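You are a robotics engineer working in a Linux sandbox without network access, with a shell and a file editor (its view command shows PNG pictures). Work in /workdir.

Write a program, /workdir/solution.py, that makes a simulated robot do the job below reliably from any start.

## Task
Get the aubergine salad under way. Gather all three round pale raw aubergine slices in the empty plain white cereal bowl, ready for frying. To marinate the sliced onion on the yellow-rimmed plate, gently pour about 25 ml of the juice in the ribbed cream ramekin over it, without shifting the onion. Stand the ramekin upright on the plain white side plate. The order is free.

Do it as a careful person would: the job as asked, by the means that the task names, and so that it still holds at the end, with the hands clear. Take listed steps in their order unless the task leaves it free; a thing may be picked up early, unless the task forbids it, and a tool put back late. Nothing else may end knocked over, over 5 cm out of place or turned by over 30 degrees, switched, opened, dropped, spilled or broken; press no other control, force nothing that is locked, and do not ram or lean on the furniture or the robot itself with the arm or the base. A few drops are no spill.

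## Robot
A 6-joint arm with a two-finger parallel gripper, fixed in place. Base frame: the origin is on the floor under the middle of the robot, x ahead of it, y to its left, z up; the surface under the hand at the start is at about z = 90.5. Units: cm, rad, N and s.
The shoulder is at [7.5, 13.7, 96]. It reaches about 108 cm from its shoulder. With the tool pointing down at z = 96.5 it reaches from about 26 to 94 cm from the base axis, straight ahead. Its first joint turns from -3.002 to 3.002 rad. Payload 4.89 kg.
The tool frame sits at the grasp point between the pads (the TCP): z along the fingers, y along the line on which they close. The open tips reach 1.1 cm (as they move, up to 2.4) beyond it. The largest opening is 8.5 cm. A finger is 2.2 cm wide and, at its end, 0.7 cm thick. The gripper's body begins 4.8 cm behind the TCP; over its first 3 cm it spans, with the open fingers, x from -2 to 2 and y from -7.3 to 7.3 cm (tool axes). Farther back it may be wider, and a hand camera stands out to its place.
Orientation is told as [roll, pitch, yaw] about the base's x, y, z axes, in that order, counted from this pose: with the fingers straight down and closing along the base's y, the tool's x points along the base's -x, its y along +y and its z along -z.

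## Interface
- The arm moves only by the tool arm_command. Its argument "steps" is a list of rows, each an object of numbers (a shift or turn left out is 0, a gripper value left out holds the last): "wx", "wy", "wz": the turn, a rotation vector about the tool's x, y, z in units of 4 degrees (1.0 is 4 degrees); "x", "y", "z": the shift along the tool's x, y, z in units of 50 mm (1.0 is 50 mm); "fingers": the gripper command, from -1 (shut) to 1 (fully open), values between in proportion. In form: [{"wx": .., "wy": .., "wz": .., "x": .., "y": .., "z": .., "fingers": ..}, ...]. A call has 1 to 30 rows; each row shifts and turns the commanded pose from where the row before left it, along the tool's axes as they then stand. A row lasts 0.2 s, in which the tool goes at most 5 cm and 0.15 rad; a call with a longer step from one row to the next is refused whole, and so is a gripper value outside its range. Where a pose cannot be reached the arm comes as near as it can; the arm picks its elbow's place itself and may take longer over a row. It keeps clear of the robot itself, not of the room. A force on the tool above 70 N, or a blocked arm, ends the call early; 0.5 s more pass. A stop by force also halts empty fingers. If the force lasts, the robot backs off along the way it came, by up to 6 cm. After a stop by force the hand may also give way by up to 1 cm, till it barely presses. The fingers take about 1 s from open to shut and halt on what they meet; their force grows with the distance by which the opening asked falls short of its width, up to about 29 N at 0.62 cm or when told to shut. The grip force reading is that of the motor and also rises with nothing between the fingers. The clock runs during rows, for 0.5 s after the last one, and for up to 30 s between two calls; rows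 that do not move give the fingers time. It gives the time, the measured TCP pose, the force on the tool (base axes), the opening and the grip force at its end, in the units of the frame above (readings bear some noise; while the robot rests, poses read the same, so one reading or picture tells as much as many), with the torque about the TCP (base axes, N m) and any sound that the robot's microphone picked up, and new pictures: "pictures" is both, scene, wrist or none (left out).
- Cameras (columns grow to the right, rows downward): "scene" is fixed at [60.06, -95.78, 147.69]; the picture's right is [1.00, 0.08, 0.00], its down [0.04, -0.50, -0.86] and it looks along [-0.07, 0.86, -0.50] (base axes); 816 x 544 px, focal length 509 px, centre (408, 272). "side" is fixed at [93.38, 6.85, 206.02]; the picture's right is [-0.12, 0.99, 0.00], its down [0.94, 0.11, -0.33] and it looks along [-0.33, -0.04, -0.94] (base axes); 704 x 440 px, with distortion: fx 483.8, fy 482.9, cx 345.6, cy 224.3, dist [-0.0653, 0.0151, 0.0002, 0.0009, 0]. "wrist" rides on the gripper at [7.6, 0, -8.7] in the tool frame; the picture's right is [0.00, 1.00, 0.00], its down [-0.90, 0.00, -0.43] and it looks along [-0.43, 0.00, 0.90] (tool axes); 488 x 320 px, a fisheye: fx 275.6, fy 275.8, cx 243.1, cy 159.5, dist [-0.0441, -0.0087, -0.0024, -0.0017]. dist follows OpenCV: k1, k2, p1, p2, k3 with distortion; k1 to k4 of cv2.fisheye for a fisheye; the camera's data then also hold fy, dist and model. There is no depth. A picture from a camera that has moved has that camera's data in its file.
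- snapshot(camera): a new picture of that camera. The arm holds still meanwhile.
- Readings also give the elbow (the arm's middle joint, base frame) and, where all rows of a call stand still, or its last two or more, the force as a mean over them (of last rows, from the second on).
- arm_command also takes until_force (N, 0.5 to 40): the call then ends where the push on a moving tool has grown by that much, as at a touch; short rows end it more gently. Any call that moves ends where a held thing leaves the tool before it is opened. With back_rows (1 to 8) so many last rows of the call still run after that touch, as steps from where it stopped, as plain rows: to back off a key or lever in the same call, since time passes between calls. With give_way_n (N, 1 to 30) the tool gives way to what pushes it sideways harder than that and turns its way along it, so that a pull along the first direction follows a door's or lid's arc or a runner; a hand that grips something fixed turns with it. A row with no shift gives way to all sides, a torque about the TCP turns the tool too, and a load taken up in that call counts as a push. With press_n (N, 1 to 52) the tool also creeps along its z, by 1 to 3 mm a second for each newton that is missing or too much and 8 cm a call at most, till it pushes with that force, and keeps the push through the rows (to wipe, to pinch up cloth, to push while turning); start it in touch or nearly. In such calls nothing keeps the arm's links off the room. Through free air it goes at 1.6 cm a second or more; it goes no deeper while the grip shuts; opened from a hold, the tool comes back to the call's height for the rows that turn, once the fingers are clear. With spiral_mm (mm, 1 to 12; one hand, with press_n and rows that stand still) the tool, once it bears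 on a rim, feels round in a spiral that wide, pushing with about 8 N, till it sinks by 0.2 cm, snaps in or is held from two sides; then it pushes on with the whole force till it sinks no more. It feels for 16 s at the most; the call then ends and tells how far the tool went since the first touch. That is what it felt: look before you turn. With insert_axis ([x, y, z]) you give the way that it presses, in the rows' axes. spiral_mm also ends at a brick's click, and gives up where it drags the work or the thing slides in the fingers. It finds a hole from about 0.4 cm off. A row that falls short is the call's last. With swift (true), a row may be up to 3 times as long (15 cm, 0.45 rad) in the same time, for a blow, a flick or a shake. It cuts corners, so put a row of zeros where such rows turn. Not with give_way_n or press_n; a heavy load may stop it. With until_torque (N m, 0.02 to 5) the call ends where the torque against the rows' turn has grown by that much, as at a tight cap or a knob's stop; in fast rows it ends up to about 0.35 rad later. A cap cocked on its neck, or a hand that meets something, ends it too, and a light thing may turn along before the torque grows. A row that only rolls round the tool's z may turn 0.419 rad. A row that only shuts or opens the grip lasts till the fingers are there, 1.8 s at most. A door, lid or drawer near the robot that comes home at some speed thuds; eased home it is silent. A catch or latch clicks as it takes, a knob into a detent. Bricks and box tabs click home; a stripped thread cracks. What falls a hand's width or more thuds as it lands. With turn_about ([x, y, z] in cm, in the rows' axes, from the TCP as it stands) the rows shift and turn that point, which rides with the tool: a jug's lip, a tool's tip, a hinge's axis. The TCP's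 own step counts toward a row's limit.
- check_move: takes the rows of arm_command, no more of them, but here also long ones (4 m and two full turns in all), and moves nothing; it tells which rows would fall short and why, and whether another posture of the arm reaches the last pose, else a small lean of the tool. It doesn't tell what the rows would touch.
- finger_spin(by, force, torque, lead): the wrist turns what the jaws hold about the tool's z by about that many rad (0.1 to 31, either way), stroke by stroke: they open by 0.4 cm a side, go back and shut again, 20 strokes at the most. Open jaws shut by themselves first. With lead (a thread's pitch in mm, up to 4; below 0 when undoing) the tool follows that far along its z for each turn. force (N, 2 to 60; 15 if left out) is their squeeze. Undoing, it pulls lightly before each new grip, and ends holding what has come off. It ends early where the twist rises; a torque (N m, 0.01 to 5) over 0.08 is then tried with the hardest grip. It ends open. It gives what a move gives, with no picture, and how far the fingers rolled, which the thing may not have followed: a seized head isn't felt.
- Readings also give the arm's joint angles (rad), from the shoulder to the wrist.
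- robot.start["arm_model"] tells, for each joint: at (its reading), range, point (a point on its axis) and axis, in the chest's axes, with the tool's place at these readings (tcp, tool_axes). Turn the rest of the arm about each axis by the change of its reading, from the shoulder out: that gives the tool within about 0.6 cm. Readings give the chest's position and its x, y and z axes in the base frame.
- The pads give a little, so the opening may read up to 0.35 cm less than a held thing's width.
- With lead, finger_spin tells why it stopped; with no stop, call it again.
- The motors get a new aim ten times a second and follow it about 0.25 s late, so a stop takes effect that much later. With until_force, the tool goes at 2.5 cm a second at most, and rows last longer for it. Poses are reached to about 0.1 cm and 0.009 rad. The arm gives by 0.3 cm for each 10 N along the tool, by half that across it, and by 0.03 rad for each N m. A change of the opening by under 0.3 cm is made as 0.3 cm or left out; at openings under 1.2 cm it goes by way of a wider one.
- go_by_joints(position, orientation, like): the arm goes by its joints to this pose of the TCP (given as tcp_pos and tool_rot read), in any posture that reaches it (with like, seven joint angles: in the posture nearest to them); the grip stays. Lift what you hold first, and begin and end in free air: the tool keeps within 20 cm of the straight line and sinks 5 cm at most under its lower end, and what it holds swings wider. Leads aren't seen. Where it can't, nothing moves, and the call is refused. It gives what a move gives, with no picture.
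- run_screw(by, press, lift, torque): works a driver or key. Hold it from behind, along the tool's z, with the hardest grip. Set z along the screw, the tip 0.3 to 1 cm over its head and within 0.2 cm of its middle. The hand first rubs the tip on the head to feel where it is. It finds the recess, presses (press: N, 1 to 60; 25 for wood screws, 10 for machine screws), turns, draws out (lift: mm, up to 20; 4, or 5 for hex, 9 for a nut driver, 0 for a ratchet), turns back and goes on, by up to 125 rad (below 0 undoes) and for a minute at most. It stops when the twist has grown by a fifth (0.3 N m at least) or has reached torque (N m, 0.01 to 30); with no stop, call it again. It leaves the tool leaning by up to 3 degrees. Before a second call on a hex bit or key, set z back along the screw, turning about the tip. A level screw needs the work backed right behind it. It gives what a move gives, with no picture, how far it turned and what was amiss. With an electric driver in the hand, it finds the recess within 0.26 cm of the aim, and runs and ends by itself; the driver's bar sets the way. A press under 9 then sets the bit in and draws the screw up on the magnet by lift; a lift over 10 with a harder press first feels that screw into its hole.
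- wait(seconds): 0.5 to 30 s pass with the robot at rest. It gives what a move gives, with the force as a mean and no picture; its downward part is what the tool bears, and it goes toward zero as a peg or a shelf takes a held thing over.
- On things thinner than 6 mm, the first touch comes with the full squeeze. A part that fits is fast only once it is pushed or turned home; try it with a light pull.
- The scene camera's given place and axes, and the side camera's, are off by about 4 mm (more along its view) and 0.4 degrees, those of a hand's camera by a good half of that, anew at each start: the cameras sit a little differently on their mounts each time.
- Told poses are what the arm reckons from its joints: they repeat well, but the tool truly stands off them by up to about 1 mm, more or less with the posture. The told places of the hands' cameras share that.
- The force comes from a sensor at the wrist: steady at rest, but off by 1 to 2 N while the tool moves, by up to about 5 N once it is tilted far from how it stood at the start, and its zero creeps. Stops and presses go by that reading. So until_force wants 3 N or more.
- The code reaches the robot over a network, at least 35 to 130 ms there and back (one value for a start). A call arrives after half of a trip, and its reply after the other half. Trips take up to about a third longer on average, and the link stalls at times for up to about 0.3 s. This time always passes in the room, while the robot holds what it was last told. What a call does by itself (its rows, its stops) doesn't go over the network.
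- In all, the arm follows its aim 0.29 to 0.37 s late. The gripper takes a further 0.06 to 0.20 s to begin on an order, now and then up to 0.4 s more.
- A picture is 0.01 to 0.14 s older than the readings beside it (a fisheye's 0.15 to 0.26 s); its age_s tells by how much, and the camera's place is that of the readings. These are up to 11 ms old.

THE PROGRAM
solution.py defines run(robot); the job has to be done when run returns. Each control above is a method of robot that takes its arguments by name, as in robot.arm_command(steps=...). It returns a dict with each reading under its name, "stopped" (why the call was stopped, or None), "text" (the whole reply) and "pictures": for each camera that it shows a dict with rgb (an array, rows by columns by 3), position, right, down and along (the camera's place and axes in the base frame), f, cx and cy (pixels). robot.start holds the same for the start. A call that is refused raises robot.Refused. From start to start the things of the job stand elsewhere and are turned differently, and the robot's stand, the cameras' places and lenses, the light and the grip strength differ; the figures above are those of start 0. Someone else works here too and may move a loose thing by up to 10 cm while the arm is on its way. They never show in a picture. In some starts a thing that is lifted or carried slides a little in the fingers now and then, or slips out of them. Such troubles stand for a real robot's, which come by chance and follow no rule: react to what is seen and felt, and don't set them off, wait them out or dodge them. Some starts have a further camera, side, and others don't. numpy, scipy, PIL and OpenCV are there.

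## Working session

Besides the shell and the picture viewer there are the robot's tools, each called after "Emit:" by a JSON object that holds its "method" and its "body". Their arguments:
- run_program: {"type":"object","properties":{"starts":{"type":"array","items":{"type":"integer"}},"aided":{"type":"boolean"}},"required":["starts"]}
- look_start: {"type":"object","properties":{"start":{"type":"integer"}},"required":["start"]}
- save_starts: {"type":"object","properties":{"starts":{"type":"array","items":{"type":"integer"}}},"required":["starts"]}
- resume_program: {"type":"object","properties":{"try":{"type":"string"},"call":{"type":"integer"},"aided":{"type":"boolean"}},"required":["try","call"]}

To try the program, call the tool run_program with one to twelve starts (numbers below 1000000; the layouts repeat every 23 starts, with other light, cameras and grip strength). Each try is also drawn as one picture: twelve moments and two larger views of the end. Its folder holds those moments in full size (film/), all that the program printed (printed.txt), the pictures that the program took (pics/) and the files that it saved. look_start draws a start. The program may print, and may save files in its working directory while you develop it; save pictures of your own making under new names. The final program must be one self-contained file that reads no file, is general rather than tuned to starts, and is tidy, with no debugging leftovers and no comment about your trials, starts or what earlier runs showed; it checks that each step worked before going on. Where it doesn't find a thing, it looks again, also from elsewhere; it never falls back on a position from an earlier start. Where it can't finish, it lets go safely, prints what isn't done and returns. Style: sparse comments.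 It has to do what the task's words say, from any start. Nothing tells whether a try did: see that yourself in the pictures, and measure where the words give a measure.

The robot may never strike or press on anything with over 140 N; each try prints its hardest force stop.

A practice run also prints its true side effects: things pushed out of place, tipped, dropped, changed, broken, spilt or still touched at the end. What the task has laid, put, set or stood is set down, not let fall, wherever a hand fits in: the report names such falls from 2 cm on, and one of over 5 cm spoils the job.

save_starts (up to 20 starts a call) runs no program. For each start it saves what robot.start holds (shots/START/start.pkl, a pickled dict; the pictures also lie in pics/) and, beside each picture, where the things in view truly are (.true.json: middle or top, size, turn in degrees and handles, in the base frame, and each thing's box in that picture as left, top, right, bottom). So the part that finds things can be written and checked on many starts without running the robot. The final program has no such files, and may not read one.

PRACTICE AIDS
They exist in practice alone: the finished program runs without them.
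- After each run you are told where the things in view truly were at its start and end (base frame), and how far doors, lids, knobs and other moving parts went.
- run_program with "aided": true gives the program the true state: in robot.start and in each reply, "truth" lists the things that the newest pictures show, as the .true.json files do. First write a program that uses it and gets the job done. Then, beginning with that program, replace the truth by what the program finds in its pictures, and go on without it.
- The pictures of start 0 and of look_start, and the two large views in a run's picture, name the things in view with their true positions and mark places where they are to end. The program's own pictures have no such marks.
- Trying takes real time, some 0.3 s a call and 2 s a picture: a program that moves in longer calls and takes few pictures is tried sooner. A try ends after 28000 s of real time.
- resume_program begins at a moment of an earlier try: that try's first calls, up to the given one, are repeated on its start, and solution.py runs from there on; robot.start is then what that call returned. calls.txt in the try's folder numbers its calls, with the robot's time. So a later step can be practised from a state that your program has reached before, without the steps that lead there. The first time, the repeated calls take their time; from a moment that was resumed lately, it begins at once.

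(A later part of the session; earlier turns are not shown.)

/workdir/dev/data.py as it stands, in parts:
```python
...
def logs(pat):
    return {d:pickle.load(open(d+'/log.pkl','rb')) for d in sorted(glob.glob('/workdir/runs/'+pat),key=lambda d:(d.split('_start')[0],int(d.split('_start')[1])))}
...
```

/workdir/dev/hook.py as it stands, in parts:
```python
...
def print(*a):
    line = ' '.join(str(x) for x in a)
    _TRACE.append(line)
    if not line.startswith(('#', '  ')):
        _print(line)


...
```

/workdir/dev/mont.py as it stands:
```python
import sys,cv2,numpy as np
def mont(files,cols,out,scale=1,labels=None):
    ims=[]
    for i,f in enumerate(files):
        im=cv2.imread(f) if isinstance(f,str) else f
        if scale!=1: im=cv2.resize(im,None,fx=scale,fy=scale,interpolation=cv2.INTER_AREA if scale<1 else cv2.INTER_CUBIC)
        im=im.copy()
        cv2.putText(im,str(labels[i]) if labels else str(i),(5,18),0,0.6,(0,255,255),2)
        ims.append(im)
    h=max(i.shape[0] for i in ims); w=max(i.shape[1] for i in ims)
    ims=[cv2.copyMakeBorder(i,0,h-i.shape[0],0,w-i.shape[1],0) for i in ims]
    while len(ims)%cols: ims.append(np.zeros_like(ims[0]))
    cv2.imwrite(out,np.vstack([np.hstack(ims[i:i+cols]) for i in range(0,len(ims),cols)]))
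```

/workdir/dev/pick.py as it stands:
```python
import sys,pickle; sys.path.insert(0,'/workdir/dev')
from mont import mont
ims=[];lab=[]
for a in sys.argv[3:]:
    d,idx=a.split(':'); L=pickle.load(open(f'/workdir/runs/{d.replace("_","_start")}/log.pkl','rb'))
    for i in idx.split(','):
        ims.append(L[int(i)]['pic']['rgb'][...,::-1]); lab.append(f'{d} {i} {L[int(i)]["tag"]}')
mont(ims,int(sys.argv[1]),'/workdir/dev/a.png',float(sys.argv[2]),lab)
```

```bash
cd /workdir; ls runs/008_start18 runs/008_start18/film; tail -70 runs/008_start18/trace.txt | cut -c1-220
```

```text
runs/008_start18:
calls.txt
film
film.png
log.pkl
pics
printed.txt
solution.py
trace.txt

runs/008_start18/film:
00_0s.png
01_20s.png
02_39s.png
03_60s.png
04_78s.png
05_95s.png
06_120s.png
07_148s.png
08_173s.png
09_206s.png
10_245s.png
11_283s.png
#105 t175.9 lay_slice n11 p[60.81, 47.67, 95.45] r[0.0, -0.002, 0.941] F[0.5, 0.9, 0.4] w3.92 g3.3  
#106 t179.3 lay_slice n29 p[60.79, 47.68, 94.69] r[0.0, -0.002, 0.941] F[1.2, 0.3, 1.3] w3.92 g2.6 STOP stopped in row 14: the force on the tool changed by as much as was asked; the commanded pose now lies on the row's l
#107 t180.4 lay_slice n2 p[60.77, 47.67, 94.8] r[0.0, -0.002, 0.941] F[1.1, 0.4, 0.2] w3.92 g3.2  
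#108 t181.9 lay_slice n3 p[60.77, 47.67, 94.8] r[0.0, -0.002, 0.941] F[0.9, 0.8, -0.2] w4.8 g0.1  
#109 t184.0 lay_slice n7 p[60.78, 47.67, 103.58] r[0.0, -0.002, 0.941] F[1.7, 0.5, -0.8] w4.8 g0.0  
#111 pic 24 lay_slice>look>look
  spot bowl [60.85 47.59] (array([60.86, 47.6 ]), np.float64(0.645415227609596))
  laid [60.77 47.67 92.66] [60.86 47.6 ] 0.09419828 -0.029575989
#112 t189.1 take_ramekin>hover>travel n16 p[52.77, -1.79, 102.59] r[0.0, 0.002, 0.0] F[0.9, -0.1, 0.0] w2.4 g0.1  
#114 pic 25 take_ramekin>hover>look>look
  spot ramekin [52.59 -5.9 ] [array([52.59, -5.96])]
#115 t191.4 take_ramekin n2 p[52.58, -1.82, 101.08] r[0.0, 0.002, 0.0] F[0.8, 0.4, 0.3] w2.4 g0.1  
#116 t193.3 take_ramekin n6 p[52.61, -1.87, 98.32] r[0.0, 0.002, 0.0] F[1.8, 0.2, 1.1] w2.4 g0.1  
#118 pic 26 take_ramekin>look>look
  standing [52.62 -5.93 95.1 ] [-0.08  0.21] 2.553
#119 t195.7 take_ramekin n2 p[52.67, -1.72, 98.32] r[0.0, 0.002, 0.0] F[1.6, 0.3, 0.3] w2.4 g0.0  
#120 t198.4 take_ramekin n10 p[52.62, -1.82, 95.33] r[0.003, -0.005, 0.0] F[0.9, 0.4, 0.5] w2.4 g0.1  
#121 t200.1 take_ramekin n3 p[52.6, -1.86, 95.43] r[-0.007, -0.005, 0.0] F[0.5, 0.6, 2.5] w0.6 g22.6  
#122 t202.1 take_ramekin n7 p[52.6, -1.84, 97.13] r[0.007, -0.005, 0.0] F[0.8, 0.1, -3.1] w0.56 g22.9  
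#123 t203.2 pour_portion>measure_juice>travel n2 p[52.63, -1.94, 97.28] r[-0.012, -0.002, 0.0] F[1.6, 0.9, -2.9] w0.56 g23.3  
#126 pic 27 pour_portion>measure_juice>look
  slide -0.15 hold 2.11
  measure [-0.14 -4.06  0.42] [-0.49 -2.13] 2.569 [0.97 0.95 1.   0.94] 55.01642508911672
#127 t208.4 pour_portion>pour>hover>travel n9 p[52.63, -1.85, 103.88] r[-0.012, -0.002, 0.0] F[1.7, 0.8, -2.5] w0.56 g22.9  
#128 t213.5 pour_portion>pour>hover>travel n22 p[86.7, 6.74, 103.93] r[-0.036, -0.012, 0.0] F[0.8, -0.3, -1.7] w0.56 g23.7  
#129 t215.4 pour_portion>pour>hover>travel n6 p[86.74, 6.75, 99.74] r[-0.04, -0.009, 0.0] F[1.4, 1.0, -2.3] w0.56 g23.2  
#131 pic 28 pour_portion>pour>hover>look>look
  slide 0.1 hold 2.18
  spot onion plate [87.88 -2.19] (array([87.9 , -2.13]), np.float64(0.4078862581366987))
#132 t220.5 pour_portion>pour>tip n16 p[86.75, 5.35, 103.4] r[0.513, -0.007, -0.004] F[1.2, 0.2, -2.2] w0.56 g23.6  
#134 pic 29 pour_portion>pour>look>look
  slide 0.15 hold 2.18
  spot onion plate [87.9  -2.13] (array([87.92, -2.04]), np.float64(0.2702776151491937))
#135 t226.4 pour_portion>pour>tip n20 p[86.73, 4.75, 103.98] r[0.644, -0.002, -0.004] F[1.7, -1.0, -2.2] w0.56 g23.2  
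#137 pic 30 pour_portion>pour>look>look
  slide 0.05 hold 2.18
  spot onion plate [87.92 -2.04] (array([87.92, -2.04]), np.float64(0.2329321511817429))
#138 t231.5 pour_portion>pour>tip n16 p[86.7, 4.02, 104.29] r[0.75, -0.01, -0.005] F[1.9, -0.8, -1.8] w0.56 g23.0  
#140 pic 31 pour_portion>pour>look>look
  slide 0.1 hold 2.18
  spot onion plate [87.92 -2.04] (array([87.93, -2.  ]), np.float64(0.18628462663067608))
#142 t244.5 pour_portion>pour>tip n23 p[86.8, 6.73, 99.75] r[-0.033, -0.009, 0.004] F[0.8, 0.4, -2.2] w0.56 g23.3  
#143 t246.4 pour_portion>measure_juice>travel n6 p[86.84, 6.72, 103.92] r[-0.033, -0.009, 0.004] F[2.4, 0.2, -2.9] w0.56 g22.7  
#144 t251.7 pour_portion>measure_juice>travel n23 p[52.45, -1.96, 103.94] r[-0.033, -0.009, 0.004] F[2.6, 0.3, -1.7] w0.56 g23.0  
#145 t254.2 pour_portion>measure_juice>travel n9 p[52.46, -1.96, 97.17] r[-0.038, -0.012, -0.005] F[1.2, 0.4, -2.2] w0.56 g23.3  
#148 pic 32 pour_portion>measure_juice>look
  slide -0.05 hold 2.18
  measure [-0.15 -4.07  0.43] [-0.57 -2.58] 3.07 [1.   1.   1.   0.67] 32.19751080998144
  poured 22.818914279135285 tilt 45.10358927096221 error 0.22078150654513384
#149 t259.4 stand_on_plate>hover>travel n9 p[52.5, -1.87, 103.88] r[-0.04, -0.005, -0.005] F[1.1, 0.0, -2.3] w0.56 g23.4  
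#150 t263.3 stand_on_plate>hover>travel n16 p[58.03, -26.16, 103.91] r[-0.047, -0.011, -0.003] F[1.4, 0.8, -2.3] w0.56 g22.8  
#151 t265.2 stand_on_plate>hover>travel n6 p[58.01, -26.09, 99.36] r[-0.044, -0.01, 0.006] F[1.4, 0.6, -1.2] w0.56 g23.0  
#153 pic 33 stand_on_plate>hover>look>look
  slide 0.1 hold 2.2
  spot side plate [ 58.18 -30.19] (array([ 58.3 , -30.02]), np.float64(0.44624516387304086))
#154 t268.7 stand_on_plate n8 p[58.15, -25.95, 97.1] r[-0.047, -0.012, -0.003] F[0.7, 0.4, -1.4] w0.56 g23.1  
#156 pic 34 stand_on_plate>look>look
  slide 0.1 hold 2.2
  spot side plate [ 58.3  -30.02] (array([ 58.32, -30.03]), np.float64(0.3667861420426338))
#157 t273.7 stand_on_plate>set_down n26 p[58.11, -25.95, 95.99] r[-0.049, -0.012, -0.003] F[0.9, 0.9, -0.8] w0.56 g23.4 STOP stopped in row 16: the force on the tool changed by as much as was asked; the commanded pose no
#159 pic 35 stand_on_plate>set_down>look>look
  slide 0.1 hold 2.2
  touch 0.1754268636096299
#160 t276.6 stand_on_plate>set_down n3 p[58.17, -26.03, 96.0] r[-0.049, -0.012, 0.005] F[0.6, 0.5, 0.5] w2.4 g0.0  
#161 t279.2 stand_on_plate>set_down n10 p[58.14, -26.03, 102.57] r[-0.049, -0.012, 0.005] F[0.6, 1.1, -0.5] w2.4 g0.0  
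#163 pic 36 stand_on_plate>look>look
  spot side plate [ 58.32 -30.03] (array([ 58.27, -30.04]), np.float64(0.6518604539964679))
  placed [ 58.36 -30.05  95.51] 1.834885077531483 [ 58.27 -30.04]
#164 t282.9 travel n8 p[53.98, -25.01, 126.97] r[0.004, -0.002, -0.002] F[1.6, 0.1, 0.4] w8.53 g0.0  
3 slices laid in the bowl, 22.8 ml of juice poured.
```

```bash
cd /workdir/dev; cat data.py | head -40; python3 - <<'E'
import pickle,collections
L=pickle.load(open('/workdir/runs/008_start18/log.pkl','rb'))
for i,l in enumerate(L):
    c=collections.Counter(t['name'] for t in l['truth'] if 'onion' in t['name'] or 'chilli' in t['name'])
    print(i,l['tag'],l['state']['time_s'],dict(c))
for t in L[28]['truth']:
    if 'onion' in t['name'] or 'chilli' in t['name']: print({k:v for k,v in t.items() if k not in ('box','boxes')})
E
cat ../runs/008_start18/printed.txt | cut -c1-300 | tail
```

```text
import sys,pickle,glob,json,numpy as np
sys.path.insert(0,'/workdir/dev')
from mont import mont
def load_src(parts):
    ns={}
    exec('\n'.join(open(f).read() for p in parts for f in sorted(glob.glob(f'/workdir/src/{p}_*.py'))),ns)
    return ns
from scipy.spatial.transform import Rotation
def mkview(ns,l):
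    s=l['state']
    return ns['View'](l['pic'],np.array(s['tcp_pos']),Rotation.from_euler('xyz',s['tool_rot']).as_matrix()@np.diag([-1.,1,-1]),s['gripper_width'])
def logs(pat):
    return {d:pickle.load(open(d+'/log.pkl','rb')) for d in sorted(glob.glob('/workdir/runs/'+pat),key=lambda d:(d.split('_start')[0],int(d.split('_start')[1])))}
def tr(L,name):
    return [t for t in L[0]['truth'] if t['name']==name]
import cv2
def overlay(v,c,sc=2.5,size=220):
    P,T,D,ok=c.curves(v.eye); uv=v.project(P); m=np.int32(v.project(c.top-c.axis))-size//2; m=np.clip(m,0,[488-size,320-size])
    im=cv2.resize(v.picture['rgb'][m[1]:m[1]+size,m[0]:m[0]+size,::-1],None,fx=sc,fy=sc,interpolation=cv2.INTER_CUBIC)
    for p in uv[ok.ravel()&v.sees(uv)]: cv2.circle(im,tuple(np.int32((p-m+.5)*sc)),1,(0,0,255),-1)
    return im
0 survey 2.5 {}
1 survey 7.4 {}
2 survey 12.3 {}
3 survey 16.4 {}
4 survey 21.3 {}
5 survey 26.1 {}
6 survey 31.2 {}
7 survey 35.9 {'onion heart': 2, 'outer onion layer': 3, 'inner onion layer': 2, 'middle onion layer': 2}
8 survey 40.5 {'outer onion layer': 4, 'red onion piece': 1, 'inner onion layer': 1, 'middle onion layer': 1}
9 take_slice 46.5 {}
10 take_slice 52.5 {}
11 survey 61.4 {}
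12 survey 65.8 {}
13 take_slice 71.7 {}
14 take_slice 77.6 {}
15 hover 90.5 {'onion peel': 2}
16 lay_slice 104.0 {'onion peel': 2}
17 take_slice 108.5 {'onion sliver': 1, 'outer onion layer': 2, 'onion heart': 1, 'red onion piece': 1, 'inner onion layer': 1, 'middle onion layer': 1}
18 take_slice 114.8 {'outer onion layer': 3, 'onion heart': 1, 'red onion piece': 1, 'inner onion layer': 1, 'middle onion layer': 1}
19 hover 129.4 {'onion peel': 2}
20 lay_slice 142.7 {'onion peel': 2}
21 take_slice 148.7 {'onion heart': 2, 'inner onion layer': 2, 'middle onion layer': 2, 'outer onion layer': 3}
22 take_slice 155.3 {'onion heart': 2, 'inner onion layer': 2, 'outer onion layer': 4, 'middle onion layer': 1}
23 hover 171.8 {'onion peel': 2}
24 lay_slice 185.1 {'onion peel': 2}
25 hover 190.1 {'onion heart': 1, 'inner onion layer': 1, 'outer onion layer': 5, 'middle onion layer': 1, 'red onion piece': 1}
26 take_ramekin 194.4 {'onion heart': 1, 'inner onion layer': 1, 'outer onion layer': 5, 'middle onion layer': 1, 'red onion piece': 1}
27 measure_juice 205.6 {'onion heart': 1, 'inner onion layer': 1, 'outer onion layer': 5, 'middle onion layer': 1, 'red onion piece': 1}
28 hover 216.4 {'outer onion layer': 2, 'middle onion layer': 1, 'red onion piece': 1, 'inner onion layer': 1}
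29 pour 221.6 {'outer onion layer': 2, 'middle onion layer': 2, 'inner onion layer': 2, 'onion heart': 2, 'red onion piece': 1}
30 pour 227.5 {'outer onion layer': 2, 'middle onion layer': 2, 'inner onion layer': 2, 'onion heart': 2, 'red onion piece': 1}
31 pour 232.5 {'outer onion layer': 2, 'middle onion layer': 2, 'inner onion layer': 2, 'onion heart': 3}
32 measure_juice 256.6 {'outer onion layer': 5, 'onion heart': 1, 'inner onion layer': 1, 'middle onion layer': 1, 'red onion piece': 1}
33 hover 266.3 {'outer onion layer': 2, 'onion heart': 2, 'inner onion layer': 2, 'middle onion layer': 1}
34 stand_on_plate 269.8 {'outer onion layer': 2, 'onion heart': 2, 'inner onion layer': 2, 'middle onion layer': 1}
35 set_down 274.7 {'outer onion layer': 2, 'onion heart': 2, 'inner onion layer': 2, 'middle onion layer': 1}
36 stand_on_plate 280.3 {'outer onion layer': 2, 'onion heart': 2, 'inner onion layer': 2, 'middle onion layer': 1}
{'name': 'outer onion layer', 'centre': [85.2, 1.9, 92.2], 'size': [4.1, 2.1, 0.4], 'yaw': -47.0, 'tilt': 18, 'foot_top_z': [91.2, 93.1]}
{'name': 'outer onion layer', 'centre': [88.3, -0.1, 92.7], 'size': [4.6, 2.2, 0.4], 'yaw': 19.0, 'tilt': 7, 'foot_top_z': [92.2, 93.2]}
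{'name': 'middle onion layer', 'centre': [88.2, -0.4, 92.7], 'size': [3.7, 1.8, 0.4], 'yaw': 19.0, 'tilt': 7, 'foot_top_z': [92.3, 93.1]}
{'name': 'red onion piece', 'centre': [84.3, 0.5, 92.1], 'size': [3.2, 2.3, 0.6], 'yaw': -123.0, 'tilt': 40, 'foot_top_z': [90.8, 93.5]}
{'name': 'inner onion layer', 'centre': [88.2, -0.6, 92.7], 'size': [2.8, 1.3, 0.4], 'yaw': 19.0, 'tilt': 7, 'foot_top_z': [92.3, 93.0]}
A slice: it is not between the fingers; looking again.
3 slices laid in the bowl, 22.8 ml of juice poured.
```

```bash
cd /workdir/dev; python3 - <<'E'
import pickle,collections
for s,idx in ((18,(7,8,17,21,25,28,29,30,31,32,33,36)),):
  L=pickle.load(open(f'/workdir/runs/008_start{s}/log.pkl','rb'))
  for i in idx:
    l=L[i]
    print(i,l['tag'],l['state']['time_s'])
    for t in sorted(l['truth'],key=lambda t:t['name']):
        if 'onion' in t['name'] or 'chilli' in t['name']: print('    ',t['name'][:12],t['centre'],t.get('size'),t.get('yaw'),t.get('tilt'),t.get('foot_top_z'))
E
```

```text
7 survey 35.9
     inner onion  [82.5, -4.9, 92.0] [2.3, 1.2, 0.4] -48.0 12 [91.5, 92.4]
     inner onion  [85.5, -6.3, 92.1] [2.6, 1.4, 0.4] 41.0 4 [91.8, 92.4]
     middle onion [82.7, -4.9, 91.9] [3.0, 1.6, 0.4] -48.0 12 [91.4, 92.4]
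     middle onion [85.4, -6.0, 92.1] [3.5, 1.9, 0.4] 41.0 4 [91.8, 92.5]
     onion heart [82.2, -4.9, 92.0] [1.5, 0.8, 0.4] -48.0 12 [91.7, 92.4]
     onion heart [85.5, -6.7, 92.1] [1.6, 0.8, 0.4] 41.0 4 [91.8, 92.4]
     outer onion  [83.6, -7.1, 91.5] [3.8, 1.4, 0.4] 126.0 9 [91.1, 91.9]
     outer onion  [83.0, -4.8, 91.9] [3.8, 2.0, 0.4] -48.0 12 [91.3, 92.4]
     outer onion  [85.4, -5.7, 92.1] [4.5, 2.4, 0.4] 41.0 4 [91.8, 92.5]
8 survey 40.5
     inner onion  [84.9, 1.7, 92.1] [2.6, 1.4, 0.4] -48.0 18 [91.4, 92.7]
     middle onion [85.0, 1.8, 92.1] [3.3, 1.7, 0.4] -47.0 18 [91.3, 92.9]
     outer onion  [83.1, -1.1, 92.0] [3.3, 1.6, 0.4] 100.0 7 [91.6, 92.4]
     outer onion  [82.9, 0.2, 91.4] [3.2, 1.9, 0.4] 145.0 5 [91.1, 91.8]
     outer onion  [85.2, 1.9, 92.2] [4.1, 2.1, 0.4] -47.0 18 [91.2, 93.1]
     outer onion  [85.9, 3.4, 91.5] [3.8, 2.3, 0.4] 95.0 9 [91.0, 92.0]
     red onion pi [84.3, 0.5, 92.1] [3.2, 2.3, 0.6] -123.0 40 [90.8, 93.5]
17 take_slice 108.5
     inner onion  [82.5, -4.9, 92.0] [2.3, 1.2, 0.4] -48.0 12 [91.5, 92.4]
     middle onion [82.7, -4.9, 91.9] [3.0, 1.6, 0.4] -48.0 12 [91.4, 92.4]
     onion heart [82.2, -4.9, 92.0] [1.5, 0.8, 0.4] -48.0 12 [91.7, 92.4]
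     onion sliver [82.0, -2.0, 91.7] [2.9, 0.7, 0.3] 69.0 28 [91.1, 92.4]
     outer onion  [82.9, 0.2, 91.4] [3.2, 1.9, 0.4] 145.0 5 [91.1, 91.8]
     outer onion  [83.1, -1.1, 92.0] [3.3, 1.6, 0.4] 100.0 7 [91.6, 92.4]
     red onion pi [84.3, 0.5, 92.1] [3.2, 2.3, 0.6] -123.0 40 [90.8, 93.5]
21 take_slice 148.7
     inner onion  [82.5, -4.9, 92.0] [2.3, 1.2, 0.4] -48.0 12 [91.5, 92.4]
     inner onion  [85.5, -6.3, 92.1] [2.6, 1.4, 0.4] 41.0 4 [91.8, 92.4]
     middle onion [82.7, -4.9, 91.9] [3.0, 1.6, 0.4] -48.0 12 [91.4, 92.4]
     middle onion [85.4, -6.0, 92.1] [3.5, 1.9, 0.4] 41.0 4 [91.8, 92.5]
     onion heart [82.2, -4.9, 92.0] [1.5, 0.8, 0.4] -48.0 12 [91.7, 92.4]
     onion heart [85.5, -6.7, 92.1] [1.6, 0.8, 0.4] 41.0 4 [91.8, 92.4]
     outer onion  [83.6, -7.1, 91.5] [3.8, 1.4, 0.4] 126.0 9 [91.1, 91.9]
     outer onion  [83.0, -4.8, 91.9] [3.8, 2.0, 0.4] -48.0 12 [91.3, 92.4]
     outer onion  [83.1, -1.1, 92.0] [3.3, 1.6, 0.4] 100.0 7 [91.6, 92.4]
25 hover 190.1
     inner onion  [82.5, -4.9, 92.0] [2.3, 1.2, 0.4] -48.0 12 [91.5, 92.4]
     middle onion [82.7, -4.9, 91.9] [3.0, 1.6, 0.4] -48.0 12 [91.4, 92.4]
     onion heart [82.2, -4.9, 92.0] [1.5, 0.8, 0.4] -48.0 12 [91.7, 92.4]
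     outer onion  [83.1, -1.1, 92.0] [3.3, 1.6, 0.4] 100.0 7 [91.6, 92.4]
     outer onion  [82.9, 0.2, 91.4] [3.2, 1.9, 0.4] 145.0 5 [91.1, 91.8]
     outer onion  [83.0, -4.8, 91.9] [3.8, 2.0, 0.4] -48.0 12 [91.3, 92.4]
     outer onion  [83.6, -7.1, 91.5] [3.8, 1.4, 0.4] 126.0 9 [91.1, 91.9]
     outer onion  [84.8, -3.7, 91.9] [3.2, 1.8, 0.5] -160.0 30 [90.7, 93.0]
     red onion pi [84.3, 0.5, 92.1] [3.2, 2.3, 0.6] -123.0 40 [90.8, 93.5]
28 hover 216.4
     inner onion  [88.2, -0.6, 92.7] [2.8, 1.3, 0.4] 19.0 7 [92.3, 93.0]
     middle onion [88.2, -0.4, 92.7] [3.7, 1.8, 0.4] 19.0 7 [92.3, 93.1]
     outer onion  [85.2, 1.9, 92.2] [4.1, 2.1, 0.4] -47.0 18 [91.2, 93.1]
     outer onion  [88.3, -0.1, 92.7] [4.6, 2.2, 0.4] 19.0 7 [92.2, 93.2]
     red onion pi [84.3, 0.5, 92.1] [3.2, 2.3, 0.6] -123.0 40 [90.8, 93.5]
29 pour 221.6
     inner onion  [84.9, 1.7, 92.1] [2.6, 1.4, 0.4] -48.0 18 [91.4, 92.7]
     inner onion  [88.2, -0.6, 92.7] [2.8, 1.3, 0.4] 19.0 7 [92.3, 93.0]
     middle onion [85.0, 1.8, 92.1] [3.3, 1.7, 0.4] -47.0 18 [91.3, 92.9]
     middle onion [88.2, -0.4, 92.7] [3.7, 1.8, 0.4] 19.0 7 [92.3, 93.1]
     onion heart [84.6, 1.6, 92.0] [1.6, 0.9, 0.4] -48.0 18 [91.5, 92.5]
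     onion heart [88.1, -0.9, 92.6] [1.7, 0.8, 0.4] 19.0 7 [92.3, 92.9]
     outer onion  [85.2, 1.9, 92.2] [4.1, 2.1, 0.4] -47.0 18 [91.2, 93.1]
     outer onion  [88.3, -0.1, 92.7] [4.6, 2.2, 0.4] 19.0 7 [92.2, 93.2]
     red onion pi [84.3, 0.5, 92.1] [3.2, 2.3, 0.6] -123.0 40 [90.8, 93.5]
30 pour 227.5
     inner onion  [84.8, 1.8, 92.1] [2.6, 1.4, 0.4] -48.0 18 [91.4, 92.7]
     inner onion  [88.2, -0.6, 92.6] [2.8, 1.3, 0.4] 19.0 5 [92.3, 92.9]
     middle onion [85.0, 1.8, 92.1] [3.3, 1.7, 0.4] -48.0 18 [91.3, 92.9]
     middle onion [88.3, -0.4, 92.6] [3.7, 1.8, 0.4] 19.0 5 [92.3, 92.9]
     onion heart [84.6, 1.7, 92.0] [1.6, 0.9, 0.4] -48.0 18 [91.5, 92.5]
     onion heart [88.2, -0.9, 92.6] [1.7, 0.8, 0.4] 19.0 5 [92.3, 92.8]
     outer onion  [85.2, 1.9, 92.2] [4.1, 2.1, 0.4] -48.0 18 [91.3, 93.1]
     outer onion  [88.3, -0.2, 92.6] [4.6, 2.2, 0.4] 19.0 5 [92.3, 93.0]
     red onion pi [84.3, 0.5, 92.1] [3.2, 2.3, 0.6] -123.0 38 [90.8, 93.4]
31 pour 232.5
     inner onion  [88.2, -0.6, 92.6] [2.8, 1.3, 0.4] 20.0 6 [92.3, 92.9]
     inner onion  [84.7, 1.8, 91.7] [2.6, 1.4, 0.4] -47.0 8 [91.3, 92.0]
     middle onion [88.2, -0.4, 92.6] [3.7, 1.8, 0.4] 20.0 6 [92.3, 92.9]
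     middle onion [84.9, 1.8, 91.7] [3.3, 1.7, 0.4] -47.0 8 [91.3, 92.1]
     onion heart [88.2, -0.9, 92.6] [1.7, 0.8, 0.4] 20.0 6 [92.3, 92.8]
     onion heart [84.5, 1.7, 91.7] [1.6, 0.9, 0.4] -47.0 8 [91.3, 92.0]
     onion heart [86.0, -2.6, 92.9] [1.7, 0.9, 0.4] -65.0 6 [92.6, 93.2]
     outer onion  [88.3, -0.1, 92.6] [4.6, 2.2, 0.4] 20.0 6 [92.3, 93.0]
     outer onion  [85.1, 1.9, 91.8] [4.1, 2.1, 0.4] -47.0 8 [91.3, 92.2]
32 measure_juice 256.6
     inner onion  [82.5, -4.9, 92.0] [2.3, 1.2, 0.4] -48.0 14 [91.5, 92.4]
     middle onion [82.7, -4.9, 91.9] [3.0, 1.6, 0.4] -48.0 14 [91.4, 92.5]
     onion heart [82.2, -4.9, 92.0] [1.5, 0.8, 0.4] -48.0 14 [91.7, 92.4]
     outer onion  [81.9, -1.7, 91.8] [3.3, 1.6, 0.4] 133.0 163 [91.3, 92.4]
     outer onion  [82.9, -0.1, 91.6] [3.2, 1.9, 0.4] 11.0 151 [90.6, 92.6]
     outer onion  [83.0, -4.8, 91.9] [3.8, 2.0, 0.4] -48.0 14 [91.2, 92.5]
     outer onion  [83.6, -7.1, 91.5] [3.8, 1.4, 0.4] 126.0 9 [91.1, 91.9]
     outer onion  [84.8, -3.6, 91.8] [3.2, 1.8, 0.5] -163.0 21 [90.9, 92.6]
     red onion pi [83.2, 0.9, 91.8] [3.2, 2.3, 0.6] -38.0 20 [91.1, 92.5]
33 hover 266.3
     inner onion  [82.5, -4.9, 92.0] [2.3, 1.2, 0.4] -48.0 14 [91.5, 92.4]
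     inner onion  [85.5, -6.3, 92.1] [2.6, 1.4, 0.4] 42.0 5 [91.7, 92.4]
     middle onion [82.7, -4.9, 91.9] [3.0, 1.6, 0.4] -48.0 14 [91.4, 92.5]
     onion heart [82.2, -4.9, 92.0] [1.5, 0.8, 0.4] -48.0 14 [91.7, 92.4]
     onion heart [85.5, -6.7, 92.0] [1.6, 0.8, 0.4] 42.0 5 [91.7, 92.3]
     outer onion  [83.6, -7.1, 91.5] [3.8, 1.4, 0.4] 126.0 9 [91.1, 91.9]
     outer onion  [83.0, -4.8, 91.9] [3.8, 2.0, 0.4] -48.0 14 [91.2, 92.5]
36 stand_on_plate 280.3
     inner onion  [82.5, -4.9, 92.0] [2.3, 1.2, 0.4] -48.0 14 [91.5, 92.4]
     inner onion  [85.5, -6.3, 92.1] [2.6, 1.4, 0.4] 42.0 5 [91.7, 92.4]
     middle onion [82.7, -4.9, 91.9] [3.0, 1.6, 0.4] -48.0 14 [91.4, 92.5]
     onion heart [82.2, -4.9, 92.0] [1.5, 0.8, 0.4] -48.0 14 [91.7, 92.4]
     onion heart [85.5, -6.7, 92.0] [1.6, 0.8, 0.4] 42.0 5 [91.7, 92.3]
     outer onion  [83.6, -7.1, 91.5] [3.8, 1.4, 0.4] 126.0 9 [91.1, 91.9]
     outer onion  [83.0, -4.8, 91.9] [3.8, 2.0, 0.4] -48.0 14 [91.2, 92.5]
```

```bash
cd /workdir/dev; python3 pick.py 3 1.3 008_18:8,28,29,30,31,36
```

```text
(no output)
```

View /workdir/dev/a.png

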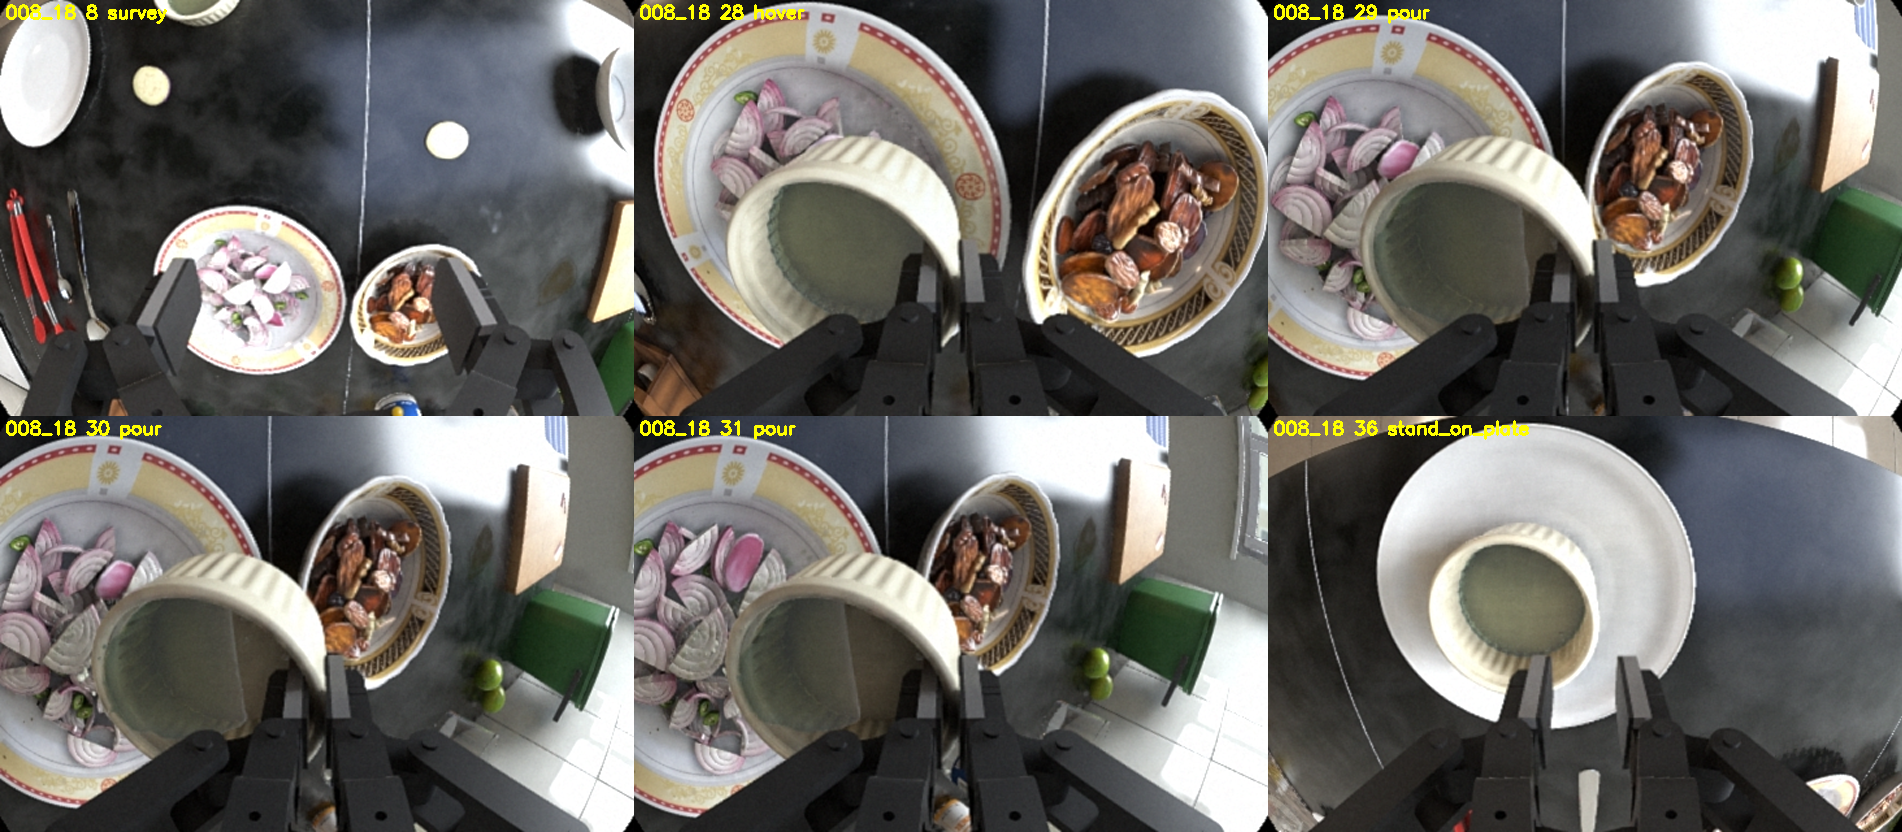

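```bash
cd /workdir/dev; cat > onion.py <<'E'
from data import *
np.set_printoptions(linewidth=200,precision=2,suppress=True)
for pat in sys.argv[1:]:
  for d,L in logs(pat).items():
    tracks=[]
    for i,l in enumerate(L):
        for t in l['truth'] or []:
            if 'size' in t and any(w in t['name'] for w in ('onion','chilli')) and 'peel' not in t['name'] and 'plate' not in t['name']:
                c=np.array(t['centre']); 
                cand=[k for k in tracks if k[0]['name']==t['name'] and k[0]['size']==t['size']]
                cand=[k for k in cand if k[-1]['i']!=i and np.linalg.norm(np.array(k[-1]['centre'])-c)<2.5]
                t=dict(t,i=i,t=l['state']['time_s'],tag=l['tag'])
                if cand: min(cand,key=lambda k:np.linalg.norm(np.array(k[-1]['centre'])-c)).append(t)
                else: tracks.append([t])
    pours=[l['state']['time_s'] for l in L if l['tag']=='pour']
    if not pours: continue
    both=[k for k in tracks if k[0]['t']<=pours[0] and k[-1]['t']>pours[0]]
    print(d.split('/')[-1],'tracks',len(tracks),'across',len(both),'pour at',pours)
    for k in tracks:
        mv=np.linalg.norm(np.array(k[-1]['centre'])-k[0]['centre']); dt=abs(k[-1].get('tilt',0)-k[0].get('tilt',0)); dy=abs((k[-1].get('yaw',0)-k[0].get('yaw',0)+180)%360-180)
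        if mv>0.25 or dt>3 or dy>5:
            print('  ',k[0]['name'][:14],' -> '.join(f"[{t['t']:.0f}s {t['centre']} y{t.get('yaw')} t{t.get('tilt')}]" for t in (k[0],k[-1])))
E
python3 onion.py '007_*' '008_*' '006_*' '005_*' | cut -c1-170
```

```text
008_start0 tracks 31 across 13 pour at [163.7, 169.6, 174.3]
008_start2 tracks 35 across 19 pour at [166.8, 172.5, 177.2, 214.9, 219.0, 221.9]
   inner onion la [9s [79.9, 6.8, 92.1] y-47.0 t18] -> [222s [79.8, 6.8, 92.0] y-51.0 t7]
   middle onion l [9s [80.0, 6.8, 92.1] y-47.0 t18] -> [222s [79.9, 6.9, 92.0] y-51.0 t7]
   outer onion la [9s [80.2, 6.9, 92.2] y-47.0 t18] -> [222s [80.1, 6.9, 91.9] y-51.0 t7]
   onion heart [172s [79.6, 6.7, 92.0] y-48.0 t18] -> [222s [79.5, 6.8, 92.0] y-51.0 t7]
008_start4 tracks 30 across 18 pour at [164.9, 170.4, 175.0]
   onion sliver [8s [77.0, 3.0, 91.7] y69.0 t28] -> [198s [77.0, 3.1, 91.8] y68.0 t21]
008_start6 tracks 23 across 14 pour at [166.4, 172.3, 176.7]
   red onion piec [8s [79.3, 0.5, 92.1] y-123.0 t40] -> [199s [79.2, 0.5, 91.9] y-124.0 t29]
008_start7 tracks 23 across 16 pour at [204.2, 210.0, 214.5]
   onion sliver [9s [72.0, 8.0, 91.7] y69.0 t28] -> [265s [72.0, 8.0, 91.8] y69.0 t21]
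   red onion piec [9s [74.3, 10.5, 92.1] y-123.0 t40] -> [265s [74.2, 10.4, 91.9] y-123.0 t28]
   onion heart [9s [74.6, 11.7, 92.0] y-48.0 t18] -> [265s [74.5, 11.7, 92.0] y-50.0 t6]
   inner onion la [155s [74.9, 11.8, 92.1] y-47.0 t18] -> [265s [74.8, 11.8, 92.0] y-50.0 t6]
   middle onion l [159s [75.0, 11.8, 92.1] y-47.0 t18] -> [265s [74.9, 11.9, 92.0] y-50.0 t6]
008_start8 tracks 29 across 19 pour at [169.1, 174.9, 179.6, 217.2, 221.1, 223.9]
   red onion piec [9s [79.3, 5.5, 92.1] y-123.0 t40] -> [246s [79.2, 5.4, 91.9] y-124.0 t29]
   middle onion l [9s [80.0, 6.8, 92.1] y-47.0 t18] -> [224s [80.0, 7.0, 91.9] y-51.0 t5]
   outer onion la [9s [80.2, 6.9, 92.2] y-47.0 t18] -> [224s [80.2, 7.0, 91.9] y-51.0 t5]
   onion sliver [63s [77.0, 3.0, 91.7] y69.0 t28] -> [246s [77.0, 3.0, 91.8] y68.0 t20]
   onion heart [97s [79.6, 6.6, 92.0] y-48.0 t18] -> [224s [79.5, 6.8, 92.0] y-51.0 t5]
   inner onion la [97s [79.9, 6.7, 92.1] y-48.0 t18] -> [224s [79.8, 6.9, 91.9] y-51.0 t5]
   outer onion la [164s [83.3, 7.3, 91.7] y10.0 t18] -> [224s [83.4, 7.2, 91.6] y10.0 t10]
008_start9 tracks 24 across 16 pour at [171.9, 177.8, 182.2]
   red onion piec [8s [74.3, 10.5, 92.1] y-123.0 t40] -> [205s [74.2, 10.5, 92.0] y-123.0 t31]
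008_start10 tracks 32 across 20 pour at [168.6, 174.7, 179.6, 220.9, 224.9, 227.8]
   outer onion la [9s [73.1, -1.1, 92.0] y100.0 t7] -> [252s [73.1, -1.0, 92.0] y90.0 t8]
   red onion piec [9s [74.3, 0.5, 92.1] y-123.0 t40] -> [252s [74.2, 0.5, 91.9] y-125.0 t27]
   onion heart [9s [74.6, 1.7, 92.0] y-48.0 t18] -> [252s [74.5, 1.8, 92.0] y-50.0 t5]
   inner onion la [9s [74.9, 1.8, 92.1] y-47.0 t18] -> [228s [74.8, 1.8, 92.0] y-49.0 t6]
   onion sliver [97s [72.0, -2.0, 91.7] y69.0 t28] -> [252s [72.1, -2.0, 91.8] y67.0 t21]
   inner onion la [137s [76.2, -2.5, 92.8] y-64.0 t6] -> [228s [77.9, -1.5, 92.8] y-128.0 t26]
   outer onion la [164s [75.2, 1.9, 92.2] y-47.0 t18] -> [228s [75.2, 1.9, 91.9] y-49.0 t6]
   onion sliver [164s [78.9, 2.4, 92.1] y-40.0 t18] -> [225s [79.3, 1.8, 91.8] y-39.0 t18]
   middle onion l [164s [75.0, 1.8, 92.1] y-47.0 t18] -> [228s [75.0, 1.9, 91.9] y-49.0 t6]
   outer onion la [164s [78.3, -0.1, 92.7] y19.0 t7] -> [228s [78.8, -0.2, 92.5] y10.0 t23]
   middle onion l [164s [78.2, -0.4, 92.7] y19.0 t7] -> [228s [78.7, -0.4, 92.4] y10.0 t23]
   inner onion la [169s [78.2, -0.6, 92.7] y19.0 t7] -> [228s [78.6, -0.7, 92.4] y10.0 t24]
008_start12 tracks 27 across 19 pour at [161.3, 166.6, 171.2]
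   onion sliver [18s [82.0, -2.0, 91.7] y69.0 t28] -> [193s [82.0, -2.0, 91.8] y68.0 t21]
008_start13 tracks 31 across 18 pour at [193.2, 199.1, 203.7]
   red onion piec [19s [84.3, 5.5, 92.1] y-123.0 t40] -> [228s [84.2, 5.5, 91.9] y-124.0 t29]
008_start17 tracks 28 across 16 pour at [233.6, 239.6, 244.6, 281.5, 285.5, 288.3]
   red onion piec [89s [84.3, 5.5, 92.1] y-123.0 t40] -> [310s [84.2, 5.5, 91.8] y-124.0 t26]
   inner onion la [89s [84.9, 6.8, 92.1] y-47.0 t18] -> [310s [84.8, 6.9, 91.9] y-54.0 t6]
   middle onion l [89s [85.0, 6.8, 92.1] y-47.0 t18] -> [310s [85.0, 7.0, 91.9] y-54.0 t6]
   outer onion la [89s [85.2, 6.9, 92.2] y-47.0 t18] -> [310s [85.2, 7.0, 91.9] y-54.0 t6]
   onion heart [154s [85.5, -1.6, 92.1] y41.0 t4] -> [340s [85.6, -1.9, 92.0] y41.0 t10]
   outer onion la [229s [88.3, 4.9, 92.7] y19.0 t7] -> [288s [88.4, 4.8, 92.6] y20.0 t18]
   middle onion l [229s [88.2, 4.6, 92.7] y19.0 t7] -> [288s [88.4, 4.6, 92.5] y20.0 t18]
   inner onion la [229s [88.2, 4.4, 92.7] y19.0 t7] -> [288s [88.3, 4.3, 92.5] y20.0 t18]
   onion heart [234s [84.6, 6.7, 92.0] y-48.0 t18] -> [288s [84.5, 6.8, 92.0] y-54.0 t6]
008_start18 tracks 24 across 19 pour at [221.6, 227.5, 232.5]
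   outer onion la [40s [83.1, -1.1, 92.0] y100.0 t7] -> [257s [81.9, -1.7, 91.8] y133.0 t163]
   red onion piec [40s [84.3, 0.5, 92.1] y-123.0 t40] -> [257s [83.2, 0.9, 91.8] y-38.0 t20]
   inner onion la [40s [84.9, 1.7, 92.1] y-48.0 t18] -> [232s [84.7, 1.8, 91.7] y-47.0 t8]
   middle onion l [40s [85.0, 1.8, 92.1] y-47.0 t18] -> [232s [84.9, 1.8, 91.7] y-47.0 t8]
   outer onion la [40s [82.9, 0.2, 91.4] y145.0 t5] -> [257s [82.9, -0.1, 91.6] y11.0 t151]
   outer onion la [40s [85.2, 1.9, 92.2] y-47.0 t18] -> [232s [85.1, 1.9, 91.8] y-47.0 t8]
   outer onion la [190s [84.8, -3.7, 91.9] y-160.0 t30] -> [257s [84.8, -3.6, 91.8] y-163.0 t21]
   onion heart [222s [84.6, 1.6, 92.0] y-48.0 t18] -> [232s [84.5, 1.7, 91.7] y-47.0 t8]
```

View /workdir/runs/008_start18/film.png

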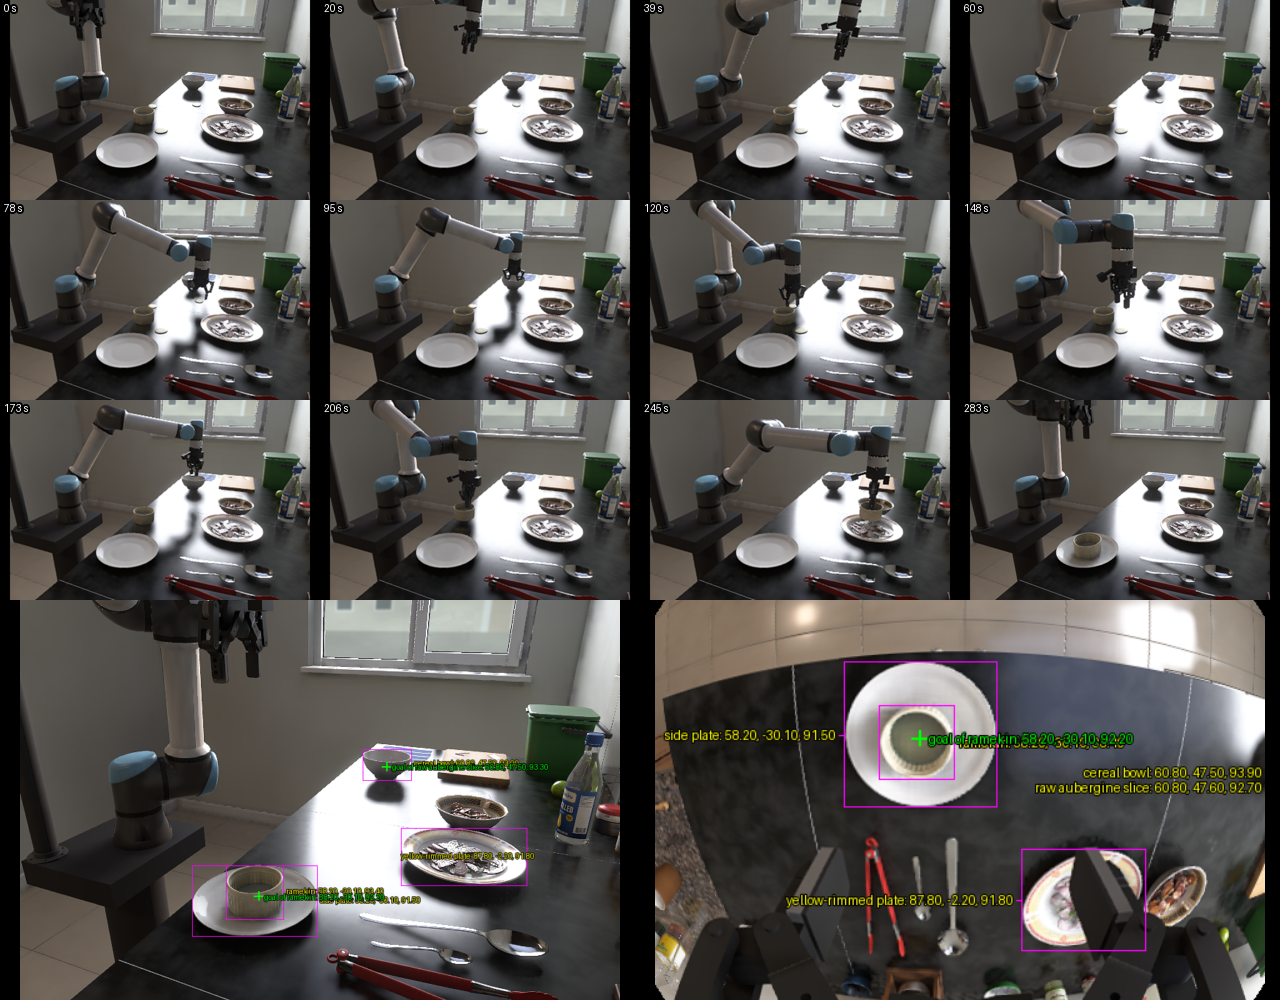

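```bash
cd /workdir/dev; python3 - <<'E'
from data import *
for d,L in logs('008_*').items():
    out=[]
    for l in L:
        for t in l['truth']:
            if t['name']=='red onion piece' and t.get('size')==[3.2,2.3,0.6]:
                out.append((round(l['state']['time_s']),l['tag'][:5],t['tilt']))
    o=[x for i,x in enumerate(out) if i==len(out)-1 or x[2]!=40 or out[i+1][2]!=40]
    print(d[-7:],' '.join(f'{a}{b}:{c}' for a,b,c in o),'| pours',[round(l['state']['time_s']) for l in L if l['tag']=='pour'])
E
python3 - <<'E'
import json,glob
f=sorted(glob.glob('/workdir/shots/0/pics/*.true.json'))
print(f)
for g in f:
    T=json.load(open(g)); T=T if isinstance(T,list) else T.get('things',T)
    print(g,len(T),[t['name'] for t in T])
E
```

```text
_start0 101take_:40 | pours [164, 170, 174]
_start2 96take_:40 | pours [167, 172, 177, 215, 219, 222]
_start4 55take_:40 | pours [165, 170, 175]
_start6 166pour:40 172pour:38 177pour:31 199measu:29 | pours [166, 172, 177]
_start7 190measu:40 237measu:28 242set_d:28 249hover:28 253take_:28 265measu:28 | pours [204, 210, 214]
_start8 169pour:40 175pour:38 180pour:34 202measu:28 217pour:28 221pour:28 224pour:28 246measu:29 | pours [169, 175, 180, 217, 221, 224]
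_start9 172pour:40 178pour:38 182pour:36 205measu:31 | pours [172, 178, 182]
start10 153measu:40 204measu:33 252measu:27 | pours [169, 175, 180, 221, 225, 228]
start12 24take_:40 | pours [161, 167, 171]
start13 177measu:40 228measu:29 | pours [193, 199, 204]
start17 234pour:40 240pour:38 245pour:36 266measu:27 282pour:27 286pour:27 310measu:26 | pours [234, 240, 245, 282, 286, 288]
start18 222pour:40 228pour:38 257measu:20 | pours [222, 228, 232]
['/workdir/shots/0/pics/000_scene.true.json', '/workdir/shots/0/pics/000_side.true.json', '/workdir/shots/0/pics/000_wrist.true.json']
/workdir/shots/0/pics/000_scene.true.json 7 ['raw aubergine slice', 'cereal bowl', 'raw aubergine slice', 'raw aubergine slice', 'ramekin', 'yellow-rimmed plate', 'side plate']
/workdir/shots/0/pics/000_side.true.json 7 ['raw aubergine slice', 'cereal bowl', 'raw aubergine slice', 'raw aubergine slice', 'ramekin', 'yellow-rimmed plate', 'side plate']
/workdir/shots/0/pics/000_wrist.true.json 7 ['raw aubergine slice', 'cereal bowl', 'raw aubergine slice', 'raw aubergine slice', 'ramekin', 'yellow-rimmed plate', 'side plate']
```

```bash
cd /workdir/dev; python3 - <<'E'
from data import *
ims=[];lab=[]
for s in (18,0):
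    L=pickle.load(open(f'/workdir/runs/008_start{s}/log.pkl','rb'))
    for i,l in enumerate(L):
        if l['tag']=='pour':
            ims.append(l['pic']['rgb'][60:320,0:200,::-1]); lab.append(f"{s} {l['state']['time_s']}")
mont(ims,3,'/workdir/dev/a.png',3,lab)
E
grep -n "def tip\|def pour\|wait(\|lip =" ../runs/006_start1/solution.py ../runs/007_start1/solution.py; sed -n '/def pour_pose/,/def pour_portion/p' ../runs/007_start1/solution.py; sed -n '/def pour_pose/,/def pour_portion/p' ../runs/006_start1/solution.py
```

```text
../runs/006_start1/solution.py:7:def tip(w): return 1.1+np.sqrt(5.75**2-(3.7-(8.5-w)/2)**2)-4.4
../runs/006_start1/solution.py:41:    def wait(s,t):
../runs/006_start1/solution.py:42:        s.last=s.r.wait(seconds=t); return s.last
../runs/006_start1/solution.py:68:    a.wait(1); a.wait(t); print('weigh',tag,a.last['time_s'],a.last['mean force'],a.last['wrist_torque']); return a.last['mean force']
../runs/007_start1/solution.py:61:def tip_reach(opening):
../runs/007_start1/solution.py:438:    def wait(self, seconds):
../runs/007_start1/solution.py:439:        self.note(self.robot.wait(seconds=seconds))
../runs/007_start1/solution.py:442:        self.wait(0.5)
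../runs/007_start1/solution.py:723:            self.arm.wait(1.0)
../runs/007_start1/solution.py:735:    def pour_pose(self, plate, tilt):
../runs/007_start1/solution.py:737:        lip = at(plate, COUNTER + 4.2 + DISHES['ramekin'].height * np.cos(tilt)) + [-1.0, 0.5, 0.0]
../runs/007_start1/solution.py:740:    def tip(self, plate, tilt, degrees_a_row):
../runs/007_start1/solution.py:748:    def pour(self, begin, end):
../runs/007_start1/solution.py:758:        self.arm.wait(3.0)
../runs/007_start1/solution.py:762:    def pour_portion(self):
    def pour_pose(self, plate, tilt):
        """The lip stays over the onion and comes down as far as the ramekin's foot allows."""
        lip = at(plate, COUNTER + 4.2 + DISHES['ramekin'].height * np.cos(tilt)) + [-1.0, 0.5, 0.0]
        return self.cup_pose(lip + Cup.RIM * turn([1, 0, 0], tilt)[:, 1], tilt)

    def tip(self, plate, tilt, degrees_a_row):
        now = np.arctan2(-self.held_cup().axis[1], self.held_cup().axis[2])
        rows = int(np.ceil(abs(np.degrees(tilt - now)) / degrees_a_row + 1e-6))
        self.arm.move(*self.pour_pose(plate, now), step=0.5)
        stopped = self.arm.follow([self.pour_pose(plate, t) for t in np.linspace(now, tilt, rows + 1)[1:]])
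        if stopped:
            raise Unfinished(stopped)

    def pour(self, begin, end):
        """Tips briskly to just short of begin, where the juice starts to run, then slowly on to end."""
        self.hover('onion plate', lambda xy: self.pour_pose(xy, 0.0))
        plate = self.dishes['onion plate']
        for tilt, pace in ((begin - 0.07, 2.0), ((begin + end) / 2, 0.4), (end, 0.4)):
            self.tip(plate, tilt, pace)
            self.spot(self.look(), 'onion plate')
            if gap(self.dishes['onion plate'], plate) > 2:
                self.tip(plate, 0.0, 2.0)
                return False
        self.arm.wait(3.0)
        self.tip(plate, 0.0, 2.0)
        return True

    def pour_portion(self):
```

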